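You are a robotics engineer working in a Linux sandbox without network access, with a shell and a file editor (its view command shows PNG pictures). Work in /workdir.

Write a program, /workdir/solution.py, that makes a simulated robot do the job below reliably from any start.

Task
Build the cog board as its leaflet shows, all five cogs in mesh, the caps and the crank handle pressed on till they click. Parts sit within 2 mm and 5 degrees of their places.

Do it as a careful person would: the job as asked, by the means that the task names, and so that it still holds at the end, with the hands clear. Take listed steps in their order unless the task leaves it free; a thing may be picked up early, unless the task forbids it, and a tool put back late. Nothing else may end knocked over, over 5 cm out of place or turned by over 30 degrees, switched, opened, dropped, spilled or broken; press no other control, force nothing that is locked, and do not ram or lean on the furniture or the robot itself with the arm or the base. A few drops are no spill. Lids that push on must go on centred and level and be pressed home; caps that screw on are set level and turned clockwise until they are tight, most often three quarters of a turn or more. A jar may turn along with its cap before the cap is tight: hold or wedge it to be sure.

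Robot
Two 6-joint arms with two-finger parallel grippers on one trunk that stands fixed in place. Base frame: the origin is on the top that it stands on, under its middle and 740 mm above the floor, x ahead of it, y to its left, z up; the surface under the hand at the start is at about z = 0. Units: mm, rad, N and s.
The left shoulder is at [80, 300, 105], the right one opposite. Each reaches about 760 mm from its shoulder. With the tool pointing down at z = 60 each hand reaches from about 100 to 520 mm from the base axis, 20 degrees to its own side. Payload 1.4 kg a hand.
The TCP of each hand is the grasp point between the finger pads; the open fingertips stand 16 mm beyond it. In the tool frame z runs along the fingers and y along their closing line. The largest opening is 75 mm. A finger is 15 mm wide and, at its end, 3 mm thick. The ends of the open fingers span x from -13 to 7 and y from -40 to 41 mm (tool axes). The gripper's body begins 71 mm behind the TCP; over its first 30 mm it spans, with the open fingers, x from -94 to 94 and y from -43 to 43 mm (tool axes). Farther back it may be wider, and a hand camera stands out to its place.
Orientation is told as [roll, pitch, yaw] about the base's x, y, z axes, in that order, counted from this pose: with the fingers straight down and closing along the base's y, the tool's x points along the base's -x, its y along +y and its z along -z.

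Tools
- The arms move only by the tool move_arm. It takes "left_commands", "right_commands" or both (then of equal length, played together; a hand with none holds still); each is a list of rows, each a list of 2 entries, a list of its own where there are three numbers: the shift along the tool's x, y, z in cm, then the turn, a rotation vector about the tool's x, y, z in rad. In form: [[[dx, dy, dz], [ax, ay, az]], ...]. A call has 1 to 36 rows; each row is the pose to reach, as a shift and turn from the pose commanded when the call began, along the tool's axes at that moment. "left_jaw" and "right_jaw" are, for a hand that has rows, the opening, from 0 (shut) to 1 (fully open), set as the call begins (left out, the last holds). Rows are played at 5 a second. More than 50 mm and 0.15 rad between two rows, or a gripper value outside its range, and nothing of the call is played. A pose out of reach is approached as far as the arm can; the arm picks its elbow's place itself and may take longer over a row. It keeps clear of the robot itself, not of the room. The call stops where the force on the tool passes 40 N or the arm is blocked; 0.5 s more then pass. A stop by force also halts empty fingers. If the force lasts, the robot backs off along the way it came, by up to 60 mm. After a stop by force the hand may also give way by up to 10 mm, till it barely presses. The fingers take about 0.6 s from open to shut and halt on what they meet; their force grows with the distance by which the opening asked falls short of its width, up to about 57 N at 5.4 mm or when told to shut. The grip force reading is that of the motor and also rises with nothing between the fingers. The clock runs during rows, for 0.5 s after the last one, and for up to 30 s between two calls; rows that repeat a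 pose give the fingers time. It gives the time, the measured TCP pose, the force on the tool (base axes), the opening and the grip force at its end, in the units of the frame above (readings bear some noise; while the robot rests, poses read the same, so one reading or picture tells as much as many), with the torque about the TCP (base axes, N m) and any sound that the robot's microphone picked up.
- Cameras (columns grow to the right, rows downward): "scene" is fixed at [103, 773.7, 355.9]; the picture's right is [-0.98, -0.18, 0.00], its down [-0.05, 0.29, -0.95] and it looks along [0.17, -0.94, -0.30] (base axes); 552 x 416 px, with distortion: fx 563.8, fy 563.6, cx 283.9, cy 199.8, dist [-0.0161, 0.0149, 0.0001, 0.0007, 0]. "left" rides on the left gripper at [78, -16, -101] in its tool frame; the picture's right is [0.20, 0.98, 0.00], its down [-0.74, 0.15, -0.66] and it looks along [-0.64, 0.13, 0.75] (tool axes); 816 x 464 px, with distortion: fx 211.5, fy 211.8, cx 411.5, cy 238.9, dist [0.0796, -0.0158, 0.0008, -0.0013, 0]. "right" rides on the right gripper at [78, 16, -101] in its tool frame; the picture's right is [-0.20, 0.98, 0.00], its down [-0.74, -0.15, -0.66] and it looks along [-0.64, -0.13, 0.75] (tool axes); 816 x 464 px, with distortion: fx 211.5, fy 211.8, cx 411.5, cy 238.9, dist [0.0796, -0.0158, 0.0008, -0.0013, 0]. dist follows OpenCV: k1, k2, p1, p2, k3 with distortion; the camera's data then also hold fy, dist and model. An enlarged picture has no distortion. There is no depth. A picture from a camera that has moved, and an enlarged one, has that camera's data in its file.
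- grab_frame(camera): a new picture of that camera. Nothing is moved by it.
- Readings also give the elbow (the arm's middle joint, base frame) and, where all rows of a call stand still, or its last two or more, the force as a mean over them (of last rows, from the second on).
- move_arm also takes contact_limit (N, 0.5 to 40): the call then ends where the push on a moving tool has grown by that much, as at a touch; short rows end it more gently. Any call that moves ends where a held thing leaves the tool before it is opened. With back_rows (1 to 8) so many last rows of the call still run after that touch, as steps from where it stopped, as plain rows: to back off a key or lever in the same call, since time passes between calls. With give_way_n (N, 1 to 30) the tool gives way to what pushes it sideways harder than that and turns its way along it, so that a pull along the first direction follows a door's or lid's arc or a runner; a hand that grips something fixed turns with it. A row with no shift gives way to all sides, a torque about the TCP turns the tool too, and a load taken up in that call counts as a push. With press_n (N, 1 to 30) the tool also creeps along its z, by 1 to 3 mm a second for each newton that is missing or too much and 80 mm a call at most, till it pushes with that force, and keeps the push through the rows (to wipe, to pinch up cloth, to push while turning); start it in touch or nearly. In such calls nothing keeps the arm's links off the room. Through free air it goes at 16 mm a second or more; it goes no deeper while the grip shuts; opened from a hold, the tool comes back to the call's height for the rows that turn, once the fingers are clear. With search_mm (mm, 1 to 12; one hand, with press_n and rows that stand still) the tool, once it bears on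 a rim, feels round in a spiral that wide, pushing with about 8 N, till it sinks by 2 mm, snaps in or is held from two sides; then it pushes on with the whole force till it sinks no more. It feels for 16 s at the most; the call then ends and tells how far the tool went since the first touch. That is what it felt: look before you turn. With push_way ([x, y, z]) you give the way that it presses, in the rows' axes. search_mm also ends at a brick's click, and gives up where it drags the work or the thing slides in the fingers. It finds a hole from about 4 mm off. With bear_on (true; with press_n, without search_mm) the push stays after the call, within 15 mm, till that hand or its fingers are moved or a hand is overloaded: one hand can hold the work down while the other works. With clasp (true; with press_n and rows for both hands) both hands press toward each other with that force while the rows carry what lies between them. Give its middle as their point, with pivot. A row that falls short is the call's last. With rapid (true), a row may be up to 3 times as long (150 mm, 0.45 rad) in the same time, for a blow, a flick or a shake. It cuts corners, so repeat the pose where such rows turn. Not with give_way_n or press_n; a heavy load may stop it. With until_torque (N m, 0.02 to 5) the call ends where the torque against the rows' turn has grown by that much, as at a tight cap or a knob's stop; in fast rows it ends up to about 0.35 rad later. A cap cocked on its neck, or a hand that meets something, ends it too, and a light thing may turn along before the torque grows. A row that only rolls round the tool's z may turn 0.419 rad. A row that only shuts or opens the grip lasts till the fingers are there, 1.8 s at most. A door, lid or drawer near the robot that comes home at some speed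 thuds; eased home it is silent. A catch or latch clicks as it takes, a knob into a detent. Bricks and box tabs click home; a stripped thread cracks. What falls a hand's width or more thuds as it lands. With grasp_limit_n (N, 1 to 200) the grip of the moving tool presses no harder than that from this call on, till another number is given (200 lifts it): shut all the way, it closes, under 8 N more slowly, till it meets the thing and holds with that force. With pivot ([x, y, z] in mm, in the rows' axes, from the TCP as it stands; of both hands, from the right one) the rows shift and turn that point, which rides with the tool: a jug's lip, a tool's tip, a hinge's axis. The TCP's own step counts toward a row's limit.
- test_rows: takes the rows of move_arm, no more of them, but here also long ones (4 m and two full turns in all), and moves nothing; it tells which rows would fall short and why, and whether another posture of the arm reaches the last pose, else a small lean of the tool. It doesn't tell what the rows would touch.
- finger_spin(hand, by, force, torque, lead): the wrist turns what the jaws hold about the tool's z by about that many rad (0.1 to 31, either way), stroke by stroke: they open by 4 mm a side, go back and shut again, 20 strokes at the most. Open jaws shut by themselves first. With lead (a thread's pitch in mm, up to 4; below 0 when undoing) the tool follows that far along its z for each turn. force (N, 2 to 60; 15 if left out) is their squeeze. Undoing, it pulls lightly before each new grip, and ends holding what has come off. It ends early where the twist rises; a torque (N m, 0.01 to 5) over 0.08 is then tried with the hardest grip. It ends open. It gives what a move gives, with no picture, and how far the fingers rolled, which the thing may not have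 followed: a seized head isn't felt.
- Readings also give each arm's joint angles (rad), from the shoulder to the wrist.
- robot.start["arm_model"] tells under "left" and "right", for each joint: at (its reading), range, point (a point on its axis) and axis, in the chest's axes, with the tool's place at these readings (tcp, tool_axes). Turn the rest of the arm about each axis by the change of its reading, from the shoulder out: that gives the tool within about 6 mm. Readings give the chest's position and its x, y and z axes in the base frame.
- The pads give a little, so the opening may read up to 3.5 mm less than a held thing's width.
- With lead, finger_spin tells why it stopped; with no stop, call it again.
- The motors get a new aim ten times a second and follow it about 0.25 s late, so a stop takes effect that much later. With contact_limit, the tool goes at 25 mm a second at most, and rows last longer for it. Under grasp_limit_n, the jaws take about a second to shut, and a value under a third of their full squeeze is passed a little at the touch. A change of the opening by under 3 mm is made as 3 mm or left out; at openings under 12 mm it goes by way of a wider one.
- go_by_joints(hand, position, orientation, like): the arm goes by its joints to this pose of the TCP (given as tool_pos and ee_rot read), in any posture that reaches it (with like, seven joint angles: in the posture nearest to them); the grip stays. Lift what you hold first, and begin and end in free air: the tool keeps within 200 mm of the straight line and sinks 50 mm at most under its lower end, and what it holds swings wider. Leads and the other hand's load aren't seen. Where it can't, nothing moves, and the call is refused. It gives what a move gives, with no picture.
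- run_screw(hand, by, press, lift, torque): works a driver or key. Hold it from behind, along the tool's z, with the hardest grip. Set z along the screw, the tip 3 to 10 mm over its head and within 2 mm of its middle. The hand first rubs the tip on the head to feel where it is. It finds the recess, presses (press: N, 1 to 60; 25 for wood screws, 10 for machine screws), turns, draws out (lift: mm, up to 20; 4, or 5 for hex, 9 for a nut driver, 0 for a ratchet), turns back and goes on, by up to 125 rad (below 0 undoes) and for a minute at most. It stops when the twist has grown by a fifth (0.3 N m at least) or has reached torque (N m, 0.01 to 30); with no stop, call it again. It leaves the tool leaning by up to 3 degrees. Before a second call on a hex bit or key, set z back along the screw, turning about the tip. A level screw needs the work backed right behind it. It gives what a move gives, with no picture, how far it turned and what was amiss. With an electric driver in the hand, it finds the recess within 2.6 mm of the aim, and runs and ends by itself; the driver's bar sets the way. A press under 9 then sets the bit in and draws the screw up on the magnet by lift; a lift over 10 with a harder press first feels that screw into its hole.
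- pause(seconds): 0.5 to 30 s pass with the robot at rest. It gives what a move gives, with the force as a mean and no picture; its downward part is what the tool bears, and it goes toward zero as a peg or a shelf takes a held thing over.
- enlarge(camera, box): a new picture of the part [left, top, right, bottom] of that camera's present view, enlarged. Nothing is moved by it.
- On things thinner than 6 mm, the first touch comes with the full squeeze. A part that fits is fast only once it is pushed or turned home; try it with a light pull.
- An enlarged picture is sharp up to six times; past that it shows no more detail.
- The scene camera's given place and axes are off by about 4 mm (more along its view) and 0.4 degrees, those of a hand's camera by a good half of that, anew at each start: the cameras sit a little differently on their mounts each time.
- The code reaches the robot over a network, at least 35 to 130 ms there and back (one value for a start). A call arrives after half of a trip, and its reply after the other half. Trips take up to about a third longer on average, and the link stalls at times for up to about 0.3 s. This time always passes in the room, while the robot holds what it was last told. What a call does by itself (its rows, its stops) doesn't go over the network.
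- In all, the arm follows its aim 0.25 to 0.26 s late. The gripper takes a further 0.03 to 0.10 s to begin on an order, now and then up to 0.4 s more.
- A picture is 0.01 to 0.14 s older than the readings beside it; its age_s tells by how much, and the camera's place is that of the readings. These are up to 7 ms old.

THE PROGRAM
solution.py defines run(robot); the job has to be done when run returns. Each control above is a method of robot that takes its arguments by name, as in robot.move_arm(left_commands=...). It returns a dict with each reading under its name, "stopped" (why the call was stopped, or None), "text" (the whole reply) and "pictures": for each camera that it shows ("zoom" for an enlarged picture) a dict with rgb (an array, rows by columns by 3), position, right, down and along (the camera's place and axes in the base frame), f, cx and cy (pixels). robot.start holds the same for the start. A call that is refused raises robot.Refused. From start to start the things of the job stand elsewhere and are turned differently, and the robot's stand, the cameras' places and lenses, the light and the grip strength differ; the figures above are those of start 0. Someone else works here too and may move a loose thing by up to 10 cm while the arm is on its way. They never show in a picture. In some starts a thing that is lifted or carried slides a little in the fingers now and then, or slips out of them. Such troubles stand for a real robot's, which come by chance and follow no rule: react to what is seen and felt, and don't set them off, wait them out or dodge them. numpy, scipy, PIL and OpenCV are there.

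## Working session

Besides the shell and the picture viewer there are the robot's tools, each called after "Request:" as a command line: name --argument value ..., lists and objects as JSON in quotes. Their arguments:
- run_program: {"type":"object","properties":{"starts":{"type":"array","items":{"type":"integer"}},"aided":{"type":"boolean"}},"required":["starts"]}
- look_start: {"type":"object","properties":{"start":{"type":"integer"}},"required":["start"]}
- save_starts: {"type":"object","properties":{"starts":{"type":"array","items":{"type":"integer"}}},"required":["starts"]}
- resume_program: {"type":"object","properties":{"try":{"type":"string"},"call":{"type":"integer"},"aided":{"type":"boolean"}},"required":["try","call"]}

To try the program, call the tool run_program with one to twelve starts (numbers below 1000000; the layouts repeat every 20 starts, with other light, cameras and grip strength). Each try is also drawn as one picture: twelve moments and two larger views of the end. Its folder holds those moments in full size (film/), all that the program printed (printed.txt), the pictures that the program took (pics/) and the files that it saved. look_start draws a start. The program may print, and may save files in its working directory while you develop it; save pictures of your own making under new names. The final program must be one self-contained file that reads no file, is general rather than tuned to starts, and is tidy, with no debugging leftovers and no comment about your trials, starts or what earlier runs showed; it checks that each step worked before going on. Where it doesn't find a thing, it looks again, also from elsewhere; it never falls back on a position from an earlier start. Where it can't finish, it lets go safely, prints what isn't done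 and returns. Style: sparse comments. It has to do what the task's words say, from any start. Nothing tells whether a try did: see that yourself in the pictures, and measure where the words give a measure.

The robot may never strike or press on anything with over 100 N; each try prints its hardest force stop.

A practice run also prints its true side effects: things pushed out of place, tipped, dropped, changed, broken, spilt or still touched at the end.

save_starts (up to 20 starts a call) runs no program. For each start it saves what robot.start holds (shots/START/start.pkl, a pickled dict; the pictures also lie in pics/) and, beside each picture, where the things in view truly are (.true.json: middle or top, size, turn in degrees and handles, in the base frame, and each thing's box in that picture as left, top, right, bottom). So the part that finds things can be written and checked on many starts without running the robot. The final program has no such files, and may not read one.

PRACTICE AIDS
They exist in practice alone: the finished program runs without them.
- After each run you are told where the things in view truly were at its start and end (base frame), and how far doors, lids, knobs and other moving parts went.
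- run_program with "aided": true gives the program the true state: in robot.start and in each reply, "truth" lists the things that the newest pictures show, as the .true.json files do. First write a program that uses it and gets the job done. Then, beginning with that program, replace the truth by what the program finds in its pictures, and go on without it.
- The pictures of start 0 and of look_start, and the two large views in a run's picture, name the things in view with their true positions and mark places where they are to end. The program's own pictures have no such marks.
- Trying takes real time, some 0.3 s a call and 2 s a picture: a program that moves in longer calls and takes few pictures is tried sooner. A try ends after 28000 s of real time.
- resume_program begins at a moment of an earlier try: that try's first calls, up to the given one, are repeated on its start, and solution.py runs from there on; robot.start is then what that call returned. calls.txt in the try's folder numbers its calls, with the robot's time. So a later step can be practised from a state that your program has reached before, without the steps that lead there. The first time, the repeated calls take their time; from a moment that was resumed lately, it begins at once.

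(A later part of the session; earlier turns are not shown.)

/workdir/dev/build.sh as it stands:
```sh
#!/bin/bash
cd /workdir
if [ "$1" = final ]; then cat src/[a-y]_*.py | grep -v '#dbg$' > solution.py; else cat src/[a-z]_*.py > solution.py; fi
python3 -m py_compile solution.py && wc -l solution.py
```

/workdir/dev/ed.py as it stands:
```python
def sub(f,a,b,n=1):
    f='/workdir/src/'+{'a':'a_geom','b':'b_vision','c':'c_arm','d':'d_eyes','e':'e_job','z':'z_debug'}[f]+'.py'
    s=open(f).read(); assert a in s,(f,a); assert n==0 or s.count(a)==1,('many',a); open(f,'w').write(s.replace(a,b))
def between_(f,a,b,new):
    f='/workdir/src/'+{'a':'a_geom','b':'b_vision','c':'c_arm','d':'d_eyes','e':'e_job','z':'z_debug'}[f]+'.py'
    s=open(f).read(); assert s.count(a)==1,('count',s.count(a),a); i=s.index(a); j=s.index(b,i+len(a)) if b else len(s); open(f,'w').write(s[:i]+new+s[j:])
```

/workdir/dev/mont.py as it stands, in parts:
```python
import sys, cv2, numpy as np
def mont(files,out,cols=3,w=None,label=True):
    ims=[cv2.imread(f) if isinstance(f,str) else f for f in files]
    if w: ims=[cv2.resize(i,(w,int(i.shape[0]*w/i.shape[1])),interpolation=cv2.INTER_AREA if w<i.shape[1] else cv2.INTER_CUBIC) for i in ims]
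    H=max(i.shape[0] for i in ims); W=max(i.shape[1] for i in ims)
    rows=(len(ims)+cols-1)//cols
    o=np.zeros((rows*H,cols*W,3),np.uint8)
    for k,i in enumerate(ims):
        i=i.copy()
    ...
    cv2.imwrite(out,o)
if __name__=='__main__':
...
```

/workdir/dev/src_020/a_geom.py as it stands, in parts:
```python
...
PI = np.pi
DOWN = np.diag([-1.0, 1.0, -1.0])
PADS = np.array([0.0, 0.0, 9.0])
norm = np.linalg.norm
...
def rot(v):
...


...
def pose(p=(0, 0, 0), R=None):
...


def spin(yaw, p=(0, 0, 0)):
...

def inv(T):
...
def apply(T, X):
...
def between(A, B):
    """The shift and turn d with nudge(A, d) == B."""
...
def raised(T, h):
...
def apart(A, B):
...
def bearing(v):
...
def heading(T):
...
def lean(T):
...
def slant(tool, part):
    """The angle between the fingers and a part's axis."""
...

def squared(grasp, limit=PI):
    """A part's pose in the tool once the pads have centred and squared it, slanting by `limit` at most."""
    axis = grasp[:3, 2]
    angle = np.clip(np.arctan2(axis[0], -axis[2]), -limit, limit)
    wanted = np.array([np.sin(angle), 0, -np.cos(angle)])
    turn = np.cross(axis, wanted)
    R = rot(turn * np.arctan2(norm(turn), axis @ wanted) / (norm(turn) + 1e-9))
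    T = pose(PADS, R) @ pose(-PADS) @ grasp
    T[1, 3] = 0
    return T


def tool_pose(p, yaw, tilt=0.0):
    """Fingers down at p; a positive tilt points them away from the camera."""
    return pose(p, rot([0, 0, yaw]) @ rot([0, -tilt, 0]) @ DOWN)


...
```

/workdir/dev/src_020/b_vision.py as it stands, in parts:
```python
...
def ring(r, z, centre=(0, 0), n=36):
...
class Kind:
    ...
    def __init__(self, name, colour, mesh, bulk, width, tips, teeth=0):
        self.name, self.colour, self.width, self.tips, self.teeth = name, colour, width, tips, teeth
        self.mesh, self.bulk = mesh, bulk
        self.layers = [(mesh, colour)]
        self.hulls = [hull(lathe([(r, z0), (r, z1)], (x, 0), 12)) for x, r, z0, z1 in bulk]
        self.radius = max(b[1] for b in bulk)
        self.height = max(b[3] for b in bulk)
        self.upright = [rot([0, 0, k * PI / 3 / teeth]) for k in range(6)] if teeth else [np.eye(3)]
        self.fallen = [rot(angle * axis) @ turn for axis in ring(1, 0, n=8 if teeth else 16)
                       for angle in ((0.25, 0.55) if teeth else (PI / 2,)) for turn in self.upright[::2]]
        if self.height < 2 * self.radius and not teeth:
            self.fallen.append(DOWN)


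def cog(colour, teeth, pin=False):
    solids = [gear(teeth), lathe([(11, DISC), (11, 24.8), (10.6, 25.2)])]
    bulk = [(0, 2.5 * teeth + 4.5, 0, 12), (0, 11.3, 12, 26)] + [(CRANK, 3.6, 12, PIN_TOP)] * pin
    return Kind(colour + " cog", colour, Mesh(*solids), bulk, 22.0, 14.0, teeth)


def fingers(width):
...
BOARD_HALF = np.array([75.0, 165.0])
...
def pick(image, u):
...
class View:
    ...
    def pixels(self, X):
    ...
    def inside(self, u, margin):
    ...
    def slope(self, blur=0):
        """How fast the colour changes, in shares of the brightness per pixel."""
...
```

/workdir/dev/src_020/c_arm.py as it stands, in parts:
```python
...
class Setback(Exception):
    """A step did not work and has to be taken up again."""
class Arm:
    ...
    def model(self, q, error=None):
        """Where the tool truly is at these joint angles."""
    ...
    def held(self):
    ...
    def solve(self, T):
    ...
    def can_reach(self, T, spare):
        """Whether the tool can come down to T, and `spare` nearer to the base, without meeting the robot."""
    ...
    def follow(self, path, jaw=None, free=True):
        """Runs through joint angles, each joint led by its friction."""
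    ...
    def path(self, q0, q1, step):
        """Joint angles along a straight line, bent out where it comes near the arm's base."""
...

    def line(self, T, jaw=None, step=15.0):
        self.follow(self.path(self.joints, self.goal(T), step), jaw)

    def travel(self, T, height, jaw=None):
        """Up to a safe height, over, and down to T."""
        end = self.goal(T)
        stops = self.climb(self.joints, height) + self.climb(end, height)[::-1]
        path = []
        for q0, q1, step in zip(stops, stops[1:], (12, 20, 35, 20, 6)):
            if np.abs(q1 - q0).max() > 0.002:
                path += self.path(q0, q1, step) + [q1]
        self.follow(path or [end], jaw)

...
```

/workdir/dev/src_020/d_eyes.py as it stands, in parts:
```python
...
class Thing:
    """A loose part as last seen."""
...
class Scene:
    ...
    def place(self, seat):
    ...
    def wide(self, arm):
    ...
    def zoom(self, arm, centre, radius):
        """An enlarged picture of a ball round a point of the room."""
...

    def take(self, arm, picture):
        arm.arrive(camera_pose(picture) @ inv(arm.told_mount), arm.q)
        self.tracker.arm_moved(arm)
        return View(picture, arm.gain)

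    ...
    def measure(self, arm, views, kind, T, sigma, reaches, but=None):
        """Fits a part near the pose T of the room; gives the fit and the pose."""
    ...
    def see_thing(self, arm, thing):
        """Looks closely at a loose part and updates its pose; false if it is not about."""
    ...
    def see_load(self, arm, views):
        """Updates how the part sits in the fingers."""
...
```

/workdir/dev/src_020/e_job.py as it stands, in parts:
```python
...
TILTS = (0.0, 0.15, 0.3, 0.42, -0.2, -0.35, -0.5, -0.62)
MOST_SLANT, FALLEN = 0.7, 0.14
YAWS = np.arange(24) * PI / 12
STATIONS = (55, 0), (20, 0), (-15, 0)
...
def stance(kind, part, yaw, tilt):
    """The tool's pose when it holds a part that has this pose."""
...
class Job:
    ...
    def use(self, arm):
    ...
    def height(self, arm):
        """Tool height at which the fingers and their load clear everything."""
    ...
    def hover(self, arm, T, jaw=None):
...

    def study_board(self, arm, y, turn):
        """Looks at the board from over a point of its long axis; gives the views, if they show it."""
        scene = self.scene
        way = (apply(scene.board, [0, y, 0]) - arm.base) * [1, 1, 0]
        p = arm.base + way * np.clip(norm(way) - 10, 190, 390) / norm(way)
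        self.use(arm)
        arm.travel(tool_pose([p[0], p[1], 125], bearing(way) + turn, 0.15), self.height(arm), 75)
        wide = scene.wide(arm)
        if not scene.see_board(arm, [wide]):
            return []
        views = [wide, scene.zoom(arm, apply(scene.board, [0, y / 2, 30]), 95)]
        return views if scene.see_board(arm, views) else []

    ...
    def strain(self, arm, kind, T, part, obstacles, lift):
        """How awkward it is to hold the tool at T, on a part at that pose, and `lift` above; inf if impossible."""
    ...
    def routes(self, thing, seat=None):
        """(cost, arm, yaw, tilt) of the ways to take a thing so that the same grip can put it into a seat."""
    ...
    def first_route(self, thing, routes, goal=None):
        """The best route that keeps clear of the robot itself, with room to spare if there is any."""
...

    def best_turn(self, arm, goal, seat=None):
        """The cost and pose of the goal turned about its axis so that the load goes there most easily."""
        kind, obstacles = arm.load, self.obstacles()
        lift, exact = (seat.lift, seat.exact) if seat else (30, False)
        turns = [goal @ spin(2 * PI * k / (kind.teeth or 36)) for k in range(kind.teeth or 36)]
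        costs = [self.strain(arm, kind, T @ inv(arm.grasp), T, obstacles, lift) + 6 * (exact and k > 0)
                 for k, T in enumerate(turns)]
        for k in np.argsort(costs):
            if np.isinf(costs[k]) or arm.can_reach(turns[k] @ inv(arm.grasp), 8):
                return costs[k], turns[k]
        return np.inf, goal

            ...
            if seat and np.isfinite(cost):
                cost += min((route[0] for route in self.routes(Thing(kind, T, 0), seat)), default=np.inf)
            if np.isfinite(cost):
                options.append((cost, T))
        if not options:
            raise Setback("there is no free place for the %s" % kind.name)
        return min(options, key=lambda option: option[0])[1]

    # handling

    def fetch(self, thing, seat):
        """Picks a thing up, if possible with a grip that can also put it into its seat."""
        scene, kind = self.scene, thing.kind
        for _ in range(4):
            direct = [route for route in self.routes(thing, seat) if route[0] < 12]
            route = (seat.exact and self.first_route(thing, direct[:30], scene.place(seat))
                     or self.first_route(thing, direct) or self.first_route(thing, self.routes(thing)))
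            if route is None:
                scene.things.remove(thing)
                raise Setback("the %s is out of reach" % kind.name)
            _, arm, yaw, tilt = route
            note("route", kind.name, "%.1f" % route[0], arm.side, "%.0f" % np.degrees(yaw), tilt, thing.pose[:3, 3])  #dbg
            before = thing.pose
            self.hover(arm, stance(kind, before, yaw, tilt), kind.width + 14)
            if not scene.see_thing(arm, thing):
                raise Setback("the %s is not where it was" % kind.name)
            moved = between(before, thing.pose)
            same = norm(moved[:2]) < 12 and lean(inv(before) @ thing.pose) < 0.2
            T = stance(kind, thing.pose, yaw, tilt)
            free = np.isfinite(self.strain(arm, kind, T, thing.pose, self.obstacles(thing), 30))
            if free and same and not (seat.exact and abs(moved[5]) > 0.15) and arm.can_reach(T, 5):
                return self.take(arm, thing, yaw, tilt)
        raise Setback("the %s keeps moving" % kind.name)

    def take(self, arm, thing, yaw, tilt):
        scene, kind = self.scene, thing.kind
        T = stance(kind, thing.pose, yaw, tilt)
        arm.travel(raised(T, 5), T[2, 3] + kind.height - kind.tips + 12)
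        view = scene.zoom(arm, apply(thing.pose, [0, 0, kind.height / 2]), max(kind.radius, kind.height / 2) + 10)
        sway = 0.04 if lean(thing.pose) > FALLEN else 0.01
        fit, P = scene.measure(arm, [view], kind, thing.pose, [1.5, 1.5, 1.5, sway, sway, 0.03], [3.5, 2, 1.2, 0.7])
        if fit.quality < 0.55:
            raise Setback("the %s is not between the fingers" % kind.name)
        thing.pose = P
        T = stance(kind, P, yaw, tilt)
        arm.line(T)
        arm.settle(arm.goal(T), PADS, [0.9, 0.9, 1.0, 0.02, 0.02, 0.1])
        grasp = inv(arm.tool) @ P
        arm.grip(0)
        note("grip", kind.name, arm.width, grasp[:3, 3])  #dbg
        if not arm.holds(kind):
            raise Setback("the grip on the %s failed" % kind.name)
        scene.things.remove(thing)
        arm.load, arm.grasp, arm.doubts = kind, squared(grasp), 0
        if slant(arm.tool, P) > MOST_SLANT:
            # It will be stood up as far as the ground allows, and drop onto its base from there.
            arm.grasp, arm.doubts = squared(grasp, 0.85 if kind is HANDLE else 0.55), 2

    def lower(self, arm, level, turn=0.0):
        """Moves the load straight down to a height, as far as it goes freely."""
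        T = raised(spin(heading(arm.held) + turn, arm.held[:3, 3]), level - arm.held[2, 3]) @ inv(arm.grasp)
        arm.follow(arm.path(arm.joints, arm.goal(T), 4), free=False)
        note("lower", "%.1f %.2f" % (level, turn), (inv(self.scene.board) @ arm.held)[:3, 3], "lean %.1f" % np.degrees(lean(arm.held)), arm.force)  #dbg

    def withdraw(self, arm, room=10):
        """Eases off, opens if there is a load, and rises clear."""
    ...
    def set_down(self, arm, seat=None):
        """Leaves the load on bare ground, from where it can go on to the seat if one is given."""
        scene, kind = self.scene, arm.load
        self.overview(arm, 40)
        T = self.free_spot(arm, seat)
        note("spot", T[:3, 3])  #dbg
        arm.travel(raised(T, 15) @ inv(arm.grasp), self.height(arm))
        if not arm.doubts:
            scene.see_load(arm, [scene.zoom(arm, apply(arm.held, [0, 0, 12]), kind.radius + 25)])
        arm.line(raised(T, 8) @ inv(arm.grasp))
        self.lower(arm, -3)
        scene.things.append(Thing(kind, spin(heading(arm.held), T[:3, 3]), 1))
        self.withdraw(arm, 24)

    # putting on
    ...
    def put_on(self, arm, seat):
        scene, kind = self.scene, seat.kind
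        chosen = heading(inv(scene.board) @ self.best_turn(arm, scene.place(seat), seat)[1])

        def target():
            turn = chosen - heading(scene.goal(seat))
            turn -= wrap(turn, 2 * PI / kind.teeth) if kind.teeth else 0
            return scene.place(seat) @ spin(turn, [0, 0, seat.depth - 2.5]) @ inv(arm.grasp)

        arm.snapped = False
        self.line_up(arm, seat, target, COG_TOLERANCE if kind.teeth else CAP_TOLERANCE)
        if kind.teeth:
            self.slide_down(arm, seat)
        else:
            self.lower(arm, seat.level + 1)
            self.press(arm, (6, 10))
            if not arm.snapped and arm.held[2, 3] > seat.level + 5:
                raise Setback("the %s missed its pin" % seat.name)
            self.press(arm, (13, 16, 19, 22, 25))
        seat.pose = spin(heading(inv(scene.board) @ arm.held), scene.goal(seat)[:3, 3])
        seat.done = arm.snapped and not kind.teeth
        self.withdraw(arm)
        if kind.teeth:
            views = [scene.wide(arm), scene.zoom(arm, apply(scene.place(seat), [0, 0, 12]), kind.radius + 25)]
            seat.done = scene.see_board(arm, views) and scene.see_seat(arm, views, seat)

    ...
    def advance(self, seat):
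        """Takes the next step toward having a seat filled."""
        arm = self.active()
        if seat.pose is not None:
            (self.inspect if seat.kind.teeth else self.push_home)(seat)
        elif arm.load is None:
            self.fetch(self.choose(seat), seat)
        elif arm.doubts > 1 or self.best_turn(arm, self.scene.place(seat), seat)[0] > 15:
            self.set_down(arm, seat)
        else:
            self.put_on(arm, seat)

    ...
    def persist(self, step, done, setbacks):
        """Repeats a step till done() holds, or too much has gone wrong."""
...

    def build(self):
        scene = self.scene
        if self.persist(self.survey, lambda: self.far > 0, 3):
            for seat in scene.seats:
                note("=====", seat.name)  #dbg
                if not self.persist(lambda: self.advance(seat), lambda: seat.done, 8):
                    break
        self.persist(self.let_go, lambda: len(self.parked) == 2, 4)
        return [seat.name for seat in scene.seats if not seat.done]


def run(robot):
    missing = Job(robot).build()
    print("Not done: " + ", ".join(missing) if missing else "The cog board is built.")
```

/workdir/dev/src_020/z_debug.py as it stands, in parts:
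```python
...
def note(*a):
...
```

View /workdir/dev/m.png

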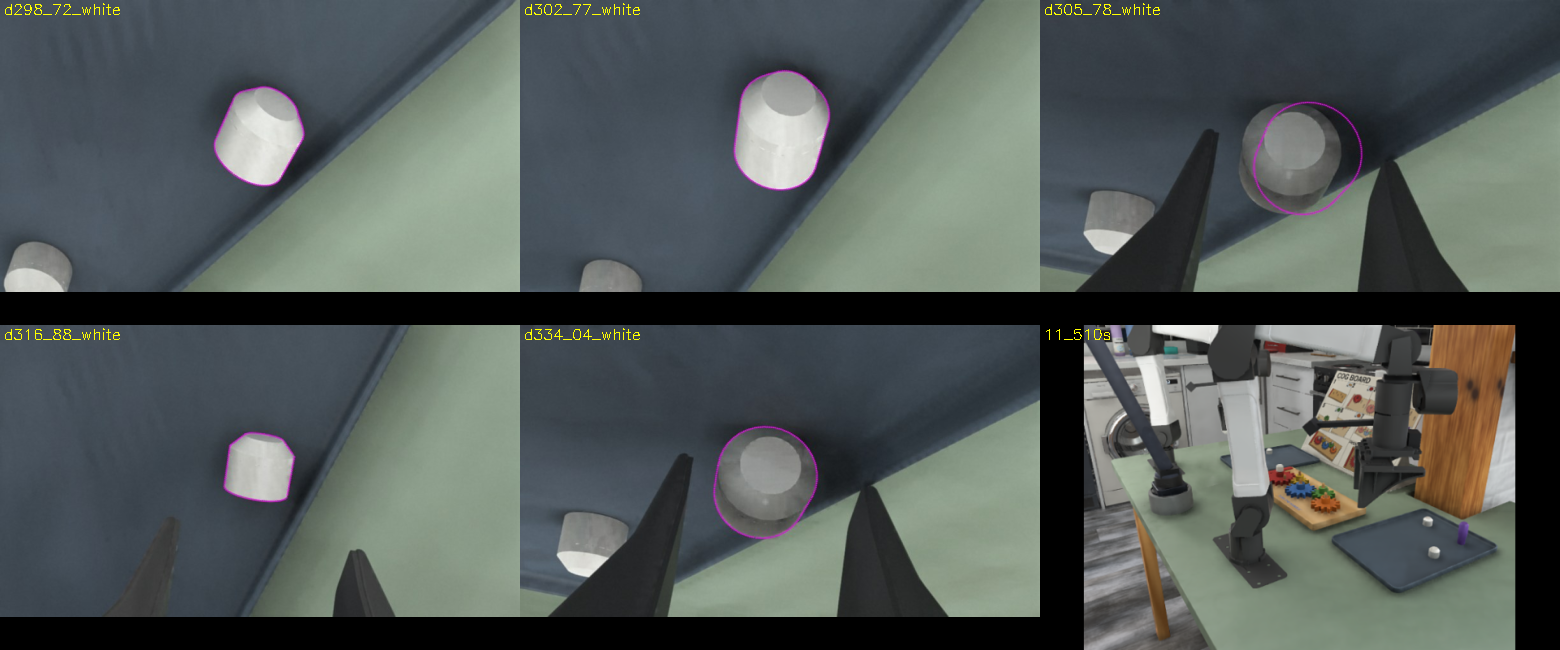

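```bash
cd /workdir; cat > /tmp/p.py <<'EOF'
import sys; sys.path.insert(0,'/workdir/dev')
from ed import *
between_('a','def squared(','def tool_pose','''def squared(grasp):
    """A part's pose in the tool once the pads have centred and squared it."""
    axis = grasp[:3, 2]
    R = rot(np.cross(axis, axis * [1, 0, 1]) / norm(axis[::2]))
    T = pose(PADS, R) @ pose(-PADS) @ grasp
    T[1, 3] = 0
    return T


''')
sub('c','''    def travel(self, T, height, jaw=None):''','''    def creep(self, T):
        """Moves slowly toward T, as far as it goes freely."""
        self.follow(self.path(self.joints, self.goal(T), 4), free=False)

    def travel(self, T, height, jaw=None):''')
sub('c','''    def line(self, T, jaw=None, step=15.0):
        self.follow(self.path(self.joints, self.goal(T), step), jaw)
''','''    def line(self, T):
        self.follow(self.path(self.joints, self.goal(T), 15))
''')
sub('e','''MOST_SLANT, FALLEN = 0.7, 0.14
''','''LEANS = np.array([0.95, 0.8, 0.62, 0.5, 0.35, 0])
MOST_SLANT, FALLEN = 0.7, 0.14
''')
between_('e','    def best_turn(','    # handling','''    def easiest(self, arm, options, lift):
        """The best of some (cost, pose) options for the load, with the arm's strain added."""
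        obstacles = self.obstacles()
        costs = [cost + self.strain(arm, arm.load, T @ inv(arm.grasp), T, obstacles, lift) for cost, T in options]
        for k in np.argsort(costs):
            if np.isinf(costs[k]) or arm.can_reach(options[k][1] @ inv(arm.grasp), 8):
                return costs[k], options[k][1]
        return np.inf, options[0][1]

    def best_turn(self, arm, seat):
        """The cost and pose of the load in its seat, turned so that it goes there most easily."""
        goal, n = self.scene.place(seat), seat.kind.teeth or 36
        return self.easiest(arm, [(6 * (seat.exact and k > 0), goal @ spin(2 * PI * k / n)) for k in range(n)], seat.lift)

    def best_rest(self, arm, p):
        """The cost and pose of the load left on the ground at p, as upright as the hand can lean it."""
        options = []
        for tilt in set(np.clip(np.arctan2(-arm.grasp[0, 2], -arm.grasp[2, 2]), -LEANS, LEANS)):
            T = pose(R=(tool_pose(p, 0, tilt) @ arm.grasp)[:3, :3])
            T = raised(T, -apply(T, arm.load.mesh.points)[:, 2].min())
            options += [(25 * lean(T), spin(yaw, p) @ T) for yaw in YAWS]
        return self.easiest(arm, options, 30)

    def free_spot(self, arm, seat):
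        """A pose on bare ground for the load, from where some arm can take it on to the seat."""
        scene, kind, obstacles = self.scene, arm.load, self.obstacles()
        spots = np.mgrid[90:420:20, -280:281:20, 2:3].reshape(3, -1).T.astype(float)
        room = kind.radius + 22
        ok = (norm(spots[:, None, :2] - obstacles[:, :2], axis=2) - obstacles[:, 2]).min(1) > room + 8
        ok &= (np.abs(apply(inv(scene.board), spots)[:, :2]) - BOARD_HALF).max(1) > room
        disc = np.vstack([ring(r, 0, n=40) for r in np.linspace(2, kind.radius + 12, 14)])
        bare = np.zeros(len(spots), bool)
        for looker, joints, view, covered in scene.overviews:
            u = view.pixels(apply(inv(looker.model(joints) @ looker.mount), spots[:, None] + disc))
            smooth = view.slope(0.8) < 0.045
            bare |= (view.inside(u, 2) & (pick(view.valid & (1 - covered) & smooth, u) > 0)).all(1)
        users = self.arms if seat else [arm]
        worst = np.max([np.abs(norm(spots[:, :2] - user.base[:2], axis=1) - 300) for user in users], 0)
        options = []
        for p in spots[ok][np.argsort((worst + 1000 * ~bare)[ok])][:36:3]:
            cost, T = self.best_rest(arm, p)
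            if seat and np.isfinite(cost):
                cost += min((route[0] for route in self.routes(Thing(kind, spin(heading(T), p), 0), seat)), default=np.inf)
            if np.isfinite(cost):
                options.append((cost, T))
        if not options:
            raise Setback("there is no free place for the %s" % kind.name)
        return min(options, key=lambda option: option[0])[1]

''')
sub('e','''            self.hover(arm, stance(kind, before, yaw, tilt), kind.width + 14)
''','''            T = stance(kind, before, yaw, min(tilt, 0) if lean(before) > FALLEN else tilt)
            self.hover(arm, stance(kind, before, yaw, tilt) if arm.solve(T) is None else T, kind.width + 14)
''')
between_('e','        sway = 0.04 if','        if fit.quality < 0.55:','''        loose = 2 if lean(thing.pose) > FALLEN else 1
        fit, P = scene.measure(arm, [view], kind, thing.pose, [1.5 * loose] * 3 + [0.01 * loose ** 2] * 2 + [0.03],
                               [6, 3.5, 2, 1.2, 0.7][2 - loose:])
''')
between_('e','        if slant(arm.tool, P) > MOST_SLANT:','    def lower(','\n')
between_('e','    def lower(','        note("lower"','''    def lower(self, arm, level, turn=0.0):
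        arm.creep(spin(heading(arm.held) + turn, np.r_[arm.held[:2, 3], level]) @ inv(arm.grasp))
''')
between_('e','        if not arm.doubts:\n            scene.see_load','        self.withdraw(arm, 24)','''        scene.see_load(arm, [scene.zoom(arm, apply(arm.held, [0, 0, 12]), kind.radius + 25)])
        arm.line(raised(T, 8) @ inv(arm.grasp))
        arm.creep(raised(T, -5) @ inv(arm.grasp))
        note("rest", arm.held[:3, 3], "lean %.1f" % np.degrees(lean(arm.held)), arm.force)  #dbg
        scene.things.append(Thing(kind, spin(heading(arm.held), T[:3, 3]), 1))
''')
sub('e','self.best_turn(arm, scene.place(seat), seat)[1]','self.best_turn(arm, seat)[1]')
sub('e','elif arm.doubts > 1 or self.best_turn(arm, self.scene.place(seat), seat)[0] > 15:','elif arm.doubts > 1 or slant(arm.tool, arm.held) > MOST_SLANT or self.best_turn(arm, seat)[0] > 15:')
sub('e','note("spot", T[:3, 3])','note("spot", T[:3, 3], "lean %.2f slant %.2f" % (lean(T), slant(arm.tool, arm.held)))')
between_('e','    def build(self):','def run(robot)','''    def stand_clear(self):
        return self.persist(self.let_go, lambda: len(self.parked) == 2, 4)

    def build(self):
        seats = self.scene.seats
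        if self.persist(self.survey, lambda: self.far > 0, 3):
            for seat in seats:
                note("=====", seat.name)  #dbg
                if not self.persist(lambda: self.advance(seat), lambda: seat.done, 8):
                    if seat.kind.teeth or not self.stand_clear():
                        break
        self.stand_clear()
        return [seat.name for seat in seats if not seat.done]


''')
EOF
python3 /tmp/p.py && dev/build.sh; cat > dev/t6.py <<'EOF'
from lib import *
g=np.eye(4)
for k in range(3):
    G=pose([1,2,15],rot([0.08,0,0.0])@rot([0,0.6*k,0])@DOWN)
    print(squared(G)[:3].round(3).tolist(), G[:3,2])
EOF
cd dev; python3 t6.py; cd ..; for s in 102 103 101; do d=$(ls -d runs/020*start$s*); echo == $s; awk '/TESTDROP (cap|handle)/{f=1} f' $d/log.txt | cut -c1-150 | grep -E "route|SETBACK|measure (cap|handle) 0\.[89]" | tail -12; done
```

```text
1849 solution.py
[[-1.0, 0.0, 0.0, 1.0], [0.0, 1.0, 0.0, 0.0], [0.0, 0.0, -1.0, 14.821]] [ 0.    0.08 -1.  ]
[[-0.824, -0.037, -0.566, 0.919], [-0.045, 0.999, 0.0, 0.0], [0.565, 0.026, -0.824, 14.881]] [-0.56  0.07 -0.82]
[[-0.36, -0.027, -0.932, 0.945], [-0.075, 0.997, 0.0, 0.0], [0.93, 0.069, -0.361, 14.979]] [-0.93  0.03 -0.36]
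== 102
[332 421s] measure cap 0.96 [130] [ 358.58 -501.6     5.96] lean 0.3 [0.06 0.28 0.63]
[334 424s] measure cap 0.96 [178] [ 358.82 -501.26    5.79] lean 0.4 [0.05 0.07 0.3 ]
[358 452s] SETBACK the cap is out of reach
[367 461s] route cap 14.8 left 30 0.42 [116.81 465.55  11.99]
[370 468s] SETBACK the cap is not where it was
[387 498s] SETBACK the cap is out of reach
[394 507s] route cap 15.2 left 60 -0.50 [106.57 453.17  11.99]
[398 514s] SETBACK the cap is not where it was
[413 541s] SETBACK the cap is out of reach
[428 562s] SETBACK the cap is out of reach
[445 588s] SETBACK the cap is out of reach
[453 599s] SETBACK the cap is out of reach
== 103
[279 351s] measure cap 0.95 [186] [ 426.04 -147.59    3.76] lean 0.5 [0.05 0.07 0.29]
[297 372s] route cap 2.0 right 330 0.30 [ 348.79 -249.21    2.  ]
[300 377s] measure cap 0.97 [153] [ 348.45 -246.99    6.02] lean 0.3 [0.06 0.23 0.41]
[302 380s] measure cap 0.96 [190] [ 348.49 -246.29    5.62] lean 0.3 [0.05 0.07 0.29]
[326 409s] SETBACK the cap is out of reach
[334 420s] SETBACK the cap is out of reach
[342 430s] SETBACK the cap is out of reach
[350 441s] SETBACK the cap is out of reach
[358 451s] SETBACK the cap is out of reach
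[366 461s] SETBACK the cap is out of reach
[374 471s] SETBACK the cap is out of reach
[382 481s] SETBACK the cap is out of reach
== 101
[355 444s] measure handle 0.98 [230] [ 277.06 -290.11   13.88] lean 90.1 [0.06 0.28 0.46]
[357 447s] measure handle 0.96 [281] [ 277.76 -290.81   13.77] lean 90.1 [0.08 0.26 0.5 ]
[408 470s] route handle 2.2 right 105 0.30 [ 90. 120.   2.]
[411 476s] measure handle 0.97 [239] [82.59 96.51  9.41] lean 90.7 [0.06 0.55 0.75]
[411 476s] measure handle 0.97 [236] [82.62 96.44  9.56] lean 90.8 [0.06 0.63 0.86]
[419 476s] SETBACK the handle is out of reach
[440 495s] SETBACK the handle is out of reach
[454 502s] SETBACK the handle is out of reach
[468 509s] SETBACK the handle is out of reach
[482 516s] SETBACK the handle is out of reach
[496 523s] SETBACK the handle is out of reach
[510 529s] SETBACK the handle is out of reach
```

```bash
cd /workdir; d=runs/020_start101; awk '/TESTDROP handle/{f=1} f' $d/log.txt | cut -c1-170 | grep -v "measure handle 0\.[0-7]" | grep -v board | head -24; awk '/TESTDROP cap/{f=1} f' $d/log.txt | cut -c1-170 | grep -v "measure handle 0\.[0-7]" | grep -v board | head -14; ls $d/film; sed -n 355,412p $d/calls.txt | cut -c1-110 | uniq -f3 | head -30
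```

```text
[343 426s] TESTDROP handle [ 390.69 -336.61  100.  ] 0.80
[345 429s] SETBACK test drop
[352 441s] route handle 17.6 right 0 -0.20 [ 279.71 -290.49   11.  ]
[355 444s] measure handle 0.98 [230] [ 277.06 -290.11   13.88] lean 90.1 [0.06 0.28 0.46]
[357 447s] measure handle 0.96 [281] [ 277.76 -290.81   13.77] lean 90.1 [0.08 0.26 0.5 ]
[359 450s] grip handle 16.30 [30.01 -2.94 14.8 ]
[364 454s] spot [ 90. 120.   2.]
[367 466s] lower -3.0 0.00 [-151.76   99.4     1.14] lean 0.3 [-0.7 -1.1  2.8]
[408 470s] route handle 2.2 right 105 0.30 [ 90. 120.   2.]
[411 476s] measure handle 0.97 [239] [82.59 96.51  9.41] lean 90.7 [0.06 0.55 0.75]
[411 476s] measure handle 0.97 [236] [82.62 96.44  9.56] lean 90.8 [0.06 0.63 0.86]
[419 476s] SETBACK the handle is out of reach
[440 495s] SETBACK the handle is out of reach
[454 502s] SETBACK the handle is out of reach
[468 509s] SETBACK the handle is out of reach
[482 516s] SETBACK the handle is out of reach
[496 523s] SETBACK the handle is out of reach
[510 529s] SETBACK the handle is out of reach
00_0s.png
01_25s.png
02_54s.png
03_79s.png
04_102s.png
05_134s.png
06_177s.png
07_224s.png
08_280s.png
09_353s.png
10_441s.png
11_540s.png
355 444.8 s enlarge
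356 447.4 s move_arm
357 447.5 s enlarge
358 448.5 s move_arm
361 454.4 s grab_frame
362 456.0 s test_rows
365 463.3 s move_arm
371 470.7 s test_rows
409 475.8 s move_arm
410 475.9 s grab_frame
411 476.1 s enlarge
412 476.6 s test_rows
```

```bash
cd /workdir; cat > /tmp/p.py <<'EOF'
import sys; sys.path.insert(0,'/workdir/dev')
from ed import *
sub('b','''            self.fallen.append(DOWN)
''','''            self.fallen.append(DOWN)

    def stands(self, T):
        """Whether the part ends on its base when it is let go in this pose."""
        return lean(T) < 0.75 * np.arctan(2 * self.radius / self.height)

    def at_rest(self, T):
        return spin(heading(T), T[:3, 3]) if self.stands(T) else T
''')
between_('e','    def best_rest(','    def free_spot(','''    def best_rest(self, arm, p):
        """The cost and pose of the load left on the ground at p: standing, or else lying with its top to the arm."""
        kind, out, options = arm.load, (p - arm.base)[:2] / norm((p - arm.base)[:2]), []
        for tilt in set(np.clip(np.arctan2(-arm.grasp[0, 2], -arm.grasp[2, 2]), -LEANS, LEANS)):
            low = pose(R=(tool_pose(p, 0, tilt) @ arm.grasp)[:3, :3])
            low = raised(low, -apply(low, kind.mesh.points)[:, 2].min())
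            for T in (spin(yaw, p) @ low for yaw in YAWS):
                options.append((25 * lean(T) if kind.stands(T) else 25 + 8 * abs(T[2, 2]) + 5 * T[:2, 2] @ out, T))
        return self.easiest(arm, options, 30)

''')
sub('e','''                cost += min((route[0] for route in self.routes(Thing(kind, spin(heading(T), p), 0), seat)), default=np.inf)
''','''                onward = self.routes(Thing(kind, kind.at_rest(T), 0), seat)
                cost += onward[0][0] if onward else np.inf
''')
sub('e','Thing(kind, spin(heading(arm.held), T[:3, 3]), 1)','Thing(kind, kind.at_rest(T), 1)')
between_('e','    def study_board(','        wide = scene.wide(arm)','''    def face(self, arm, point, turn=0.0):
        """Goes to a middling height with the camera facing a point."""
        way = (point - arm.base) * [1, 1, 0]
        p = arm.base + way * np.clip(norm(way) - 10, 190, 390) / norm(way)
        self.use(arm)
        arm.travel(tool_pose([p[0], p[1], 125], bearing(way) + turn, 0.15), self.height(arm), 75)

    def study_board(self, arm, y, turn):
        """Looks at the board from over a point of its long axis; gives the views, if they show it."""
        scene = self.scene
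        self.face(arm, apply(scene.board, [0, y, 0]), turn)
''')
between_('e','    def fetch(','    def take(','''    def fetch(self, thing, seat):
        """Picks a thing up, if possible with a grip that can also put it into its seat."""
        scene, kind = self.scene, thing.kind
        for _ in range(4):
            before = thing.pose
            direct = [route for route in self.routes(thing, seat) if route[0] < 12]
            route = (seat.exact and self.first_route(thing, direct[:30], scene.place(seat))
                     or self.first_route(thing, direct) or self.first_route(thing, self.routes(thing)))
            if route:
                _, arm, yaw, tilt = route
                note("route", kind.name, "%.1f" % route[0], arm.side, "%.0f" % np.degrees(yaw), tilt, thing.pose[:3, 3])  #dbg
                T = stance(kind, before, yaw, min(tilt, 0) if lean(before) > FALLEN else tilt)
                self.hover(arm, stance(kind, before, yaw, tilt) if arm.solve(T) is None else T, kind.width + 14)
            elif thing.score <= 1:
                arm = min(self.arms, key=lambda arm: apart(before, pose(arm.base)))
                self.face(arm, before[:3, 3])
            else:
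                scene.things.remove(thing)
                raise Setback("the %s is out of reach" % kind.name)
            if not scene.see_thing(arm, thing):
                raise Setback("the %s is not where it was" % kind.name)
            moved = between(before, thing.pose)
            same = norm(moved[:2]) < 12 and lean(inv(before) @ thing.pose) < 0.2
            if route and same and not (seat.exact and abs(moved[5]) > 0.15):
                T = stance(kind, thing.pose, yaw, tilt)
                if np.isfinite(self.strain(arm, kind, T, thing.pose, self.obstacles(thing), 30)) and arm.can_reach(T, 5):
                    return self.take(arm, thing, yaw, tilt)
        raise Setback("the %s keeps moving" % kind.name)

''')
EOF
python3 /tmp/p.py && dev/build.sh; for s in 102 103; do d=$(ls -d runs/020*start$s*); grep -n TESTDROP $d/log.txt; ls $d/pics | tail -3; done
```

```text
1866 solution.py
91:[110 152s] TESTDROP blue cog [359.31  41.73 115.  ] 0
255:[312 396s] TESTDROP cap over the green cog [ 398.21 -340.27  110.  ] 0.88
498_right.png
500_right.json
500_right.png
124:[148 186s] TESTDROP green cog [298.32 -69.11 115.  ] 0
223:[266 332s] TESTDROP cap over the blue cog [299.23 185.77 110.  ] 0.30
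424_right.png
426_right.json
426_right.png
```

Request:
run_program --starts '[100,101,102,103,104,105]'

```text
start 100: the simulator could not run this start; take another

start 101: the program ran to its end; ended at 676 s after 489 calls; force stops 0; side effects: none; picture: runs/021_start101/film.png
truly, at the start (base frame, mm): cog board middle [240.0, 20.0, 29.0], turned -90.0 degrees; red cog middle [225.0, 300.0, 17.0], turned 142.0 degrees; yellow cog middle [205.0, -265.0, 17.0], turned -146.0 degrees; blue cog middle [355.0, 295.0, 17.0], turned 68.0 degrees; green cog middle [222.0, -353.0, 17.0], turned -72.0 degrees; orange cog middle [296.0, -263.0, 17.0], turned 2.0 degrees; white peg cap middle [200.0, 387.0, 13.0], turned -90.0 degrees; white peg cap middle [260.0, 387.0, 13.0], turned -90.0 degrees; white peg cap middle [320.0, 387.0, 13.0], turned -90.0 degrees; white peg cap middle [308.0, -352.0, 13.0], turned -82.0 degrees; white peg cap middle [377.0, -247.0, 13.0], turned -82.0 degrees; purple crank handle middle [389.0, -336.0, 27.0], turned -82.0 degrees; small cog tray middle [296.0, -303.0, 6.0], turned -82.0 degrees; big cog tray middle [290.0, 325.0, 6.0], turned -90.0 degrees; cog board leaflet middle [552.0, 176.0, 133.0], turned -88.0 degrees
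truly, at the end (base frame, mm): cog board middle [325.0, -12.0, 29.0], turned -91.0 degrees; red cog middle [317.0, 79.0, 34.0], turned -91.0 degrees; yellow cog middle [345.0, 25.0, 34.0], turned -28.0 degrees; blue cog middle [316.0, -23.0, 34.0], turned 19.0 degrees; green cog middle [348.0, -75.0, 34.0], turned 63.0 degrees; orange cog middle [318.0, -123.0, 34.0], turned 9.0 degrees; white peg cap middle [316.0, -23.0, 57.0], turned 151.0 degrees; white peg cap middle [345.0, 25.0, 57.0], turned -162.0 degrees; white peg cap middle [317.0, 79.0, 57.0], turned -140.0 degrees; white peg cap middle [319.0, -123.0, 57.0], turned -36.0 degrees; white peg cap middle [347.0, -75.0, 57.0], turned -65.0 degrees; purple crank handle middle [316.0, 53.0, 56.0], turned 77.0 degrees; big cog tray middle [290.0, 325.0, 6.0], turned -90.0 degrees; small cog tray middle [296.0, -303.0, 6.0], turned -82.0 degrees; cog board leaflet middle [552.0, 176.0, 133.0], turned -88.0 degrees
scenario {'drop': {'6': [0.0, 90, 1.1, 0], '10': [0.0, 100, 0.8, 0]}, 'blind': {'2': 1}}
the left arm was stopped: out of reach
it found no way there; nothing moved
test drop
the handle has slipped out
the handle missed its pin
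The cog board is built.
calls 488 cpu 108

start 102: the simulator could not run this start; take another

start 103: the program ran to its end; ended at 770 s after 548 calls; force stops 0; side effects: none; picture: runs/021_start103/film.png
truly, at the start (base frame, mm): cog board middle [290.0, 120.0, 29.0], turned -90.0 degrees; red cog middle [275.0, 400.0, 17.0], turned 142.0 degrees; yellow cog middle [254.0, -150.0, 17.0], turned -151.0 degrees; blue cog middle [405.0, 395.0, 17.0], turned 68.0 degrees; green cog middle [274.0, -258.0, 17.0], turned -155.0 degrees; orange cog middle [344.0, -155.0, 17.0], turned -3.0 degrees; white peg cap middle [250.0, 487.0, 13.0], turned -90.0 degrees; white peg cap middle [310.0, 487.0, 13.0], turned -90.0 degrees; white peg cap middle [370.0, 487.0, 13.0], turned -90.0 degrees; white peg cap middle [348.0, -245.0, 13.0], turned -87.0 degrees; white peg cap middle [427.0, -146.0, 13.0], turned -87.0 degrees; purple crank handle middle [431.0, -236.0, 27.0], turned -87.0 degrees; small cog tray middle [341.0, -195.0, 6.0], turned -87.0 degrees; big cog tray middle [340.0, 425.0, 6.0], turned -90.0 degrees; cog board leaflet middle [598.0, 232.0, 133.0], turned -90.0 degrees
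truly, at the end (base frame, mm): cog board middle [290.0, 120.0, 29.0], turned -90.0 degrees; red cog middle [281.0, 211.0, 34.0], turned -91.0 degrees; yellow cog middle [310.0, 157.0, 34.0], turned -163.0 degrees; blue cog middle [281.0, 109.0, 34.0], turned 21.0 degrees; green cog middle [314.0, 56.0, 34.0], turned -115.0 degrees; orange cog middle [286.0, 8.0, 34.0], turned 10.0 degrees; white peg cap middle [310.0, 157.0, 57.0], turned -161.0 degrees; white peg cap middle [296.0, 177.0, 42.0], turned -168.0 degrees; white peg cap middle [281.0, 211.0, 57.0], turned -140.0 degrees; white peg cap middle [314.0, 57.0, 57.0], turned 3.0 degrees; purple crank handle middle [280.0, 184.0, 56.0], turned -61.0 degrees; big cog tray middle [340.0, 425.0, 6.0], turned -90.0 degrees; small cog tray middle [341.0, -195.0, 6.0], turned -87.0 degrees; cog board leaflet middle [598.0, 232.0, 133.0], turned -90.0 degrees
scenario {'drop': {'3': [0.6, 115, 0, 0], '7': [0.8, 110, 0.3, 0]}, 'weak': ['9']}
test drop
the green cog has slipped out
test drop
the cap has slipped out
the cap is not where it was
the cap is not where it was
the cap is not where it was
the cap is not where it was
the cap is not where it was
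the cap is not where it was
the cap is not where it was
the cap is not where it was
the handle missed its pin
the handle missed its pin
the handle missed its pin
the handle missed its pin
the handle missed its pin
Not done: cap over the orange cog
calls 548 cpu 175

start 104: the simulator could not run this start; take another

start 105: the program ran to its end; ended at 178 s after 127 calls; force stops 0; side effects: none; picture: runs/021_start105/film.png
truly, at the start (base frame, mm): cog board middle [290.0, -130.0, 29.0], turned -90.0 degrees; red cog middle [275.0, 150.0, 17.0], turned 142.0 degrees; yellow cog middle [118.0, -423.0, 13.0], turned 165.0 degrees; blue cog middle [405.0, 145.0, 17.0], turned 68.0 degrees; green cog middle [184.0, -518.0, 13.0], turned -26.0 degrees; orange cog middle [360.0, -409.0, 17.0], turned -9.0 degrees; white peg cap middle [250.0, 237.0, 13.0], turned -90.0 degrees; white peg cap middle [310.0, 237.0, 13.0], turned -90.0 degrees; white peg cap middle [370.0, 237.0, 13.0], turned -90.0 degrees; white peg cap middle [356.0, -499.0, 13.0], turned -93.0 degrees; white peg cap middle [443.0, -408.0, 13.0], turned -93.0 degrees; purple crank handle middle [439.0, -498.0, 27.0], turned -93.0 degrees; big cog tray middle [340.0, 175.0, 6.0], turned -90.0 degrees; small cog tray middle [353.0, -449.0, 6.0], turned -93.0 degrees; cog board leaflet middle [588.0, -14.0, 133.0], turned -90.0 degrees
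truly, at the end (base frame, mm): cog board middle [290.0, -130.0, 29.0], turned -90.0 degrees; red cog middle [280.0, 63.0, 29.0], turned 130.0 degrees; yellow cog middle [118.0, -423.0, 13.0], turned 165.0 degrees; blue cog middle [405.0, 145.0, 17.0], turned 68.0 degrees; green cog middle [184.0, -518.0, 13.0], turned -26.0 degrees; orange cog middle [360.0, -409.0, 17.0], turned -9.0 degrees; white peg cap middle [250.0, 237.0, 13.0], turned -90.0 degrees; white peg cap middle [310.0, 237.0, 13.0], turned -90.0 degrees; white peg cap middle [370.0, 237.0, 13.0], turned -90.0 degrees; white peg cap middle [356.0, -499.0, 13.0], turned -93.0 degrees; white peg cap middle [443.0, -408.0, 13.0], turned -93.0 degrees; purple crank handle middle [439.0, -498.0, 27.0], turned -93.0 degrees; small cog tray middle [353.0, -449.0, 6.0], turned -93.0 degrees; big cog tray middle [340.0, 175.0, 6.0], turned -90.0 degrees
scenario {'drop': {'0': [0.55, 115, 0, 0], '5': [0.3, 100, 1.2, 0.7]}, 'blind': {'3': 3}}
test drop
the red cog has slipped out
the red cog is not where it was
the red cog is not where it was
the red cog is not where it was
the red cog is not where it was
the red cog is not where it was
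the red cog is not where it was
the red cog is not where it was
Not done: red cog, yellow cog, blue cog, green cog, orange cog, cap over the red cog, cap over the yellow cog, cap over the blue cog, cap over the green cog, cap over the orange cog, handle
calls 127 cpu 21
```

```bash
cd /workdir; free -m; df -h /workdir | tail -1; du -sh runs; ls runs | grep 021; ps aux --sort=-rss | head -5 | cut -c1-150; d=runs/021_start105; awk '/TESTDROP/{f=1} f' $d/log.txt | cut -c1-170 | grep -v board | head -30; d=runs/021_start101;  awk '/TESTDROP handle/{f=1} f' $d/log.txt | cut -c1-170 | grep -v "measure handle 0\.[0-7]" | grep -v board | head -70
```

```text
               total        used        free      shared  buff/cache   available
Mem:            3984         357        3393          13         466        3627
Swap:              0           0           0
/dev/vda        252G  8.3G   73G  11% /
6.6G	runs
021_start100
021_start101
021_start102
021_start103
021_start104
021_start105
USER       PID %CPU %MEM    VSZ   RSS TTY      STAT START   TIME COMMAND
root         1  0.7  0.3  67368 14848 ?        S<Ll 04:59   2:30 /process_api --firecracker-init --addr 0.0.0.0:2024 --max-ws-buffer-size 32768 --bloc
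agent    12573  0.0  0.1   7112  4236 ?        R    10:49   0:00 ps aux --sort=-rss
agent    12575  0.0  0.0   7696  3272 ?        S    10:49   0:00 cut -c1-150
[47 70s] TESTDROP red cog [278.57  44.77 115.  ] 0
[49 73s] SETBACK test drop
[56 82s] route red cog 1.8 left 270 0.30 [284.21  50.89  13.22]
[59 85s] measure red cog 0.16 [523] [281.39  46.76   2.78] lean 0.7 [0.09 0.17 0.43]
[59 85s] measure red cog 0.23 [518] [280.83  47.91   8.64] lean 16.3 [0.07 0.15 0.38]
[59 85s] measure red cog 0.23 [557] [280.38  53.64  23.87] lean 24.6 [0.08 0.15 0.42]
[59 85s] measure red cog 0.31 [598] [279.58  59.    26.52] lean 27.9 [0.06 0.16 0.38]
[59 85s] measure red cog 0.22 [548] [280.06  53.59  24.06] lean 26.4 [0.08 0.14 0.4 ]
[59 85s] SETBACK the red cog is not where it was
[65 93s] route red cog 2.7 left 270 0.30 [284.22  50.44  13.22]
[68 96s] measure red cog 0.15 [531] [281.25  46.38   2.61] lean 0.2 [0.09 0.17 0.43]
[68 96s] measure red cog 0.21 [526] [281.17  47.6    7.8 ] lean 15.0 [0.07 0.16 0.41]
[68 96s] measure red cog 0.18 [562] [280.92  55.77  29.08] lean 29.6 [0.08 0.17 0.44]
[68 96s] measure red cog 0.94 [616] [279.51  59.55  17.49] lean 14.9 [0.04 0.05 0.13]
[68 96s] measure red cog 0.24 [551] [280.56  53.73  24.74] lean 26.5 [0.07 0.12 0.36]
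[68 96s] pin 5 [-0.5 -0.5  1. ]
[68 96s] route red cog 2.6 left 285 0.30 [279.51  59.55  17.49]
[71 99s] measure red cog 0.19 [501] [281.75  47.38   4.76] lean 0.4 [0.08 0.13 0.4 ]
[71 99s] measure red cog 0.20 [502] [280.34  51.74  18.33] lean 12.8 [0.08 0.18 0.51]
[71 99s] measure red cog 0.52 [566] [280.32  56.87  14.78] lean 19.6 [0.07 0.1  0.26]
[71 99s] measure red cog 0.37 [593] [280.47  60.45  27.73] lean 33.9 [0.06 0.14 0.32]
[71 99s] measure red cog 0.24 [559] [279.39  53.09  23.29] lean 30.0 [0.08 0.14 0.4 ]
[71 99s] SETBACK the red cog is not where it was
[77 107s] route red cog 3.2 left 270 0.30 [284.28  50.18  13.22]
[80 110s] measure red cog 0.16 [521] [282.4   45.91   2.68] lean 0.4 [0.09 0.15 0.43]
[80 110s] measure red cog 0.22 [528] [281.64  47.65   9.11] lean 17.4 [0.07 0.15 0.39]
[80 110s] measure red cog 0.23 [560] [282.16  52.57  22.2 ] lean 23.2 [0.07 0.17 0.44]
[80 110s] measure red cog 0.65 [634] [280.73  58.96  20.44] lean 20.9 [0.06 0.13 0.23]
[80 110s] measure red cog 0.21 [553] [281.32  53.26  23.73] lean 27.5 [0.08 0.16 0.42]
[80 110s] SETBACK the red cog is not where it was
[376 484s] TESTDROP handle [ 392.01 -336.17  100.  ] 0.80
[378 487s] SETBACK test drop
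[385 499s] route handle 16.4 right 330 -0.35 [ 273.21 -285.41   10.99]
[388 504s] measure handle 0.97 [228] [ 273.57 -286.34   13.74] lean 89.9 [0.09 0.25 0.43]
[388 504s] route handle 16.1 right 345 -0.35 [ 273.57 -286.34   13.74]
[391 507s] measure handle 0.98 [227] [ 272.62 -286.4    14.05] lean 89.9 [0.06 0.27 0.46]
[393 511s] measure handle 0.98 [286] [ 273.76 -286.97   13.77] lean 90.8 [0.06 0.25 0.45]
[397 516s] grip handle 16.30 [29.26  1.46 20.17]
[399 522s] spot [110.   60.    9.2] lean 1.24 slant 1.24
[401 529s] load handle 0.97 [181] surprise 0.8 [-0.02 -0.06  0.99 -0.01 -0.04  0.19] [0.06 0.17 0.33]
[403 533s] rest [109.01  60.43   6.61] lean 71.3 [0.1 0.4 3.5]
[406 538s] route handle 9.7 right 330 -0.62 [110.   60.    9.2]
[409 540s] measure handle 0.97 [194] [103.97  46.01   7.13] lean 89.1 [0.07 0.08 0.51]
[409 540s] route handle 14.7 right 150 0.60 [103.97  46.01   7.13]
[413 551s] measure handle 0.98 [211] [102.98  46.04   7.87] lean 90.2 [0.07 0.14 0.36]
[415 556s] measure handle 0.93 [197] [104.24  46.53   7.2 ] lean 89.7 [0.07 0.07 0.46]
[420 562s] grip handle 16.30 [-25.49   0.31  27.99]
[422 570s] spot [110.     0.     3.25] lean 0.17 slant 0.97
[424 580s] load handle 0.92 [150] surprise 0.5 [ 0.09  0.04 -0.25 -0.    0.42 -0.08] [0.09 0.07 0.51]
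[426 583s] rest [109.9   -0.22   0.37] lean 9.4 [1.7 0.2 2.3]
[429 588s] route handle 1.5 left 285 0.15 [110.     0.     3.25]
[433 599s] measure handle 0.87 [185] [109.79  -3.12  -2.37] lean 0.4 [0.07 0.34 0.64]
[435 602s] measure handle 0.94 [244] [110.    -2.88  -1.37] lean 0.1 [0.06 0.14 0.33]
[439 607s] grip handle 16.30 [ 5.82 -0.04 42.99]
[442 612s] load handle 0.93 [87] surprise 1.4 [ 1.51  0.01 -0.59  0.05  0.1  -0.16] [0.08 0.22 0.58]
[442 612s] measure red cog 0.95 [506] [317.22  78.57  20.35] lean 0.3 [0.04 0.09 0.16]
[442 612s] pin 0 [-0.5 -0.5  2. ]
[442 612s] seat red cog [ 0.17 -0.53 -0.63] lean 0.3 turn 0.0
[442 612s] miss [ 0.32  7.95 36.72]
[445 615s] load handle 0.96 [108] surprise 1.0 [ 0.37  0.01 -0.82 -0.14 -0.52  0.14] [0.06 0.22 0.56]
[445 615s] measure red cog 0.95 [523] [317.11  78.5   20.54] lean 0.3 [0.03 0.06 0.12]
[445 615s] pin 0 [-0.42 -0.42  2.  ]
[445 615s] seat red cog [ 0.21 -0.53 -0.44] lean 0.3 turn -0.0
[445 615s] miss [ 1.14 -0.09  2.31]
[452 622s] settled [-7.64 62.34 55.35] peg [-9.18 63.95]
[453 624s] dipped 13.3 [-1.7  1.   2.3]
[454 626s] dipped 10.6 [-1.3  2.5  4.6]
[455 627s] dipped 8.5 [-1.6  2.3  4. ]
[456 629s] dipped 3.7 [-1.7  1.3  5.6]
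[456 629s] engaged [-9.25 63.62 43.22]
[457 630s] lower 34.0 0.00 [-9.63 63.47 42.68] lean 0.3 [ 1.5 -1.5  9.5]
[458 632s] press 6 [-9.63 63.46 42.78] [ 1.1 -0.7  5.5] []
[459 633s] press 10 [-9.84 63.67 42.4 ] [ 1.4 -0.1  9.9] []
[459 633s] SETBACK the handle missed its pin
[466 643s] load handle 0.93 [87] surprise 1.0 [ 0.27  0.06 -0.62 -0.1  -0.52  0.3 ] [0.08 0.22 0.59]
[466 643s] measure red cog 0.92 [481] [317.9   79.91  20.3 ] lean 0.3 [0.04 0.1  0.17]
[466 643s] pin 0 [-0.5 -0.5  2. ]
[466 643s] seat red cog [-0.07 -0.6  -0.68] lean 0.3 turn 0.0
[466 643s] miss [-0.73 -0.5  36.8 ]
[469 646s] load handle 0.94 [107] surprise 0.4 [-0.24 -0.01  0.3   0.21  0.21  0.  ] [0.07 0.21 0.54]
[469 646s] measure red cog 0.93 [540] [317.23  79.06  20.45] lean 0.4 [0.03 0.07 0.12]
[469 646s] pin 0 [-0.5  -0.46  2.  ]
[469 646s] seat red cog [-0.23 -0.82 -0.53] lean 0.4 turn -0.0
[469 646s] miss [ 2.11 -1.72  0.09]
[478 656s] settled [-8.69 62.8  51.5 ] peg [-9.62 63.66]
[479 657s] dipped 1.2 [-0.8  1.2  1.4]
[479 657s] engaged [-9.42 63.67 43.54]
[480 659s] lower 34.0 0.00 [-10.12  65.05  34.  ] lean 0.4 [0.5 0.9 0.6]
[481 660s] press 6 [-10.53  65.49  33.2 ] [ 1.1 -0.3  5. ] []
[482 662s] press 10 [-10.75  65.71  32.67] [ 0.9 -0.9 11.1] []
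[483 663s] press 13 [-10.91  65.67  32.27] [ 0.5  0.  11.7] []
[484 664s] REPLY None ['heard: snap'] 16.30
[484 664s] press 16 [-11.12  65.91  31.17] [ 0.1  0.2 15.9] ['heard: snap']
```

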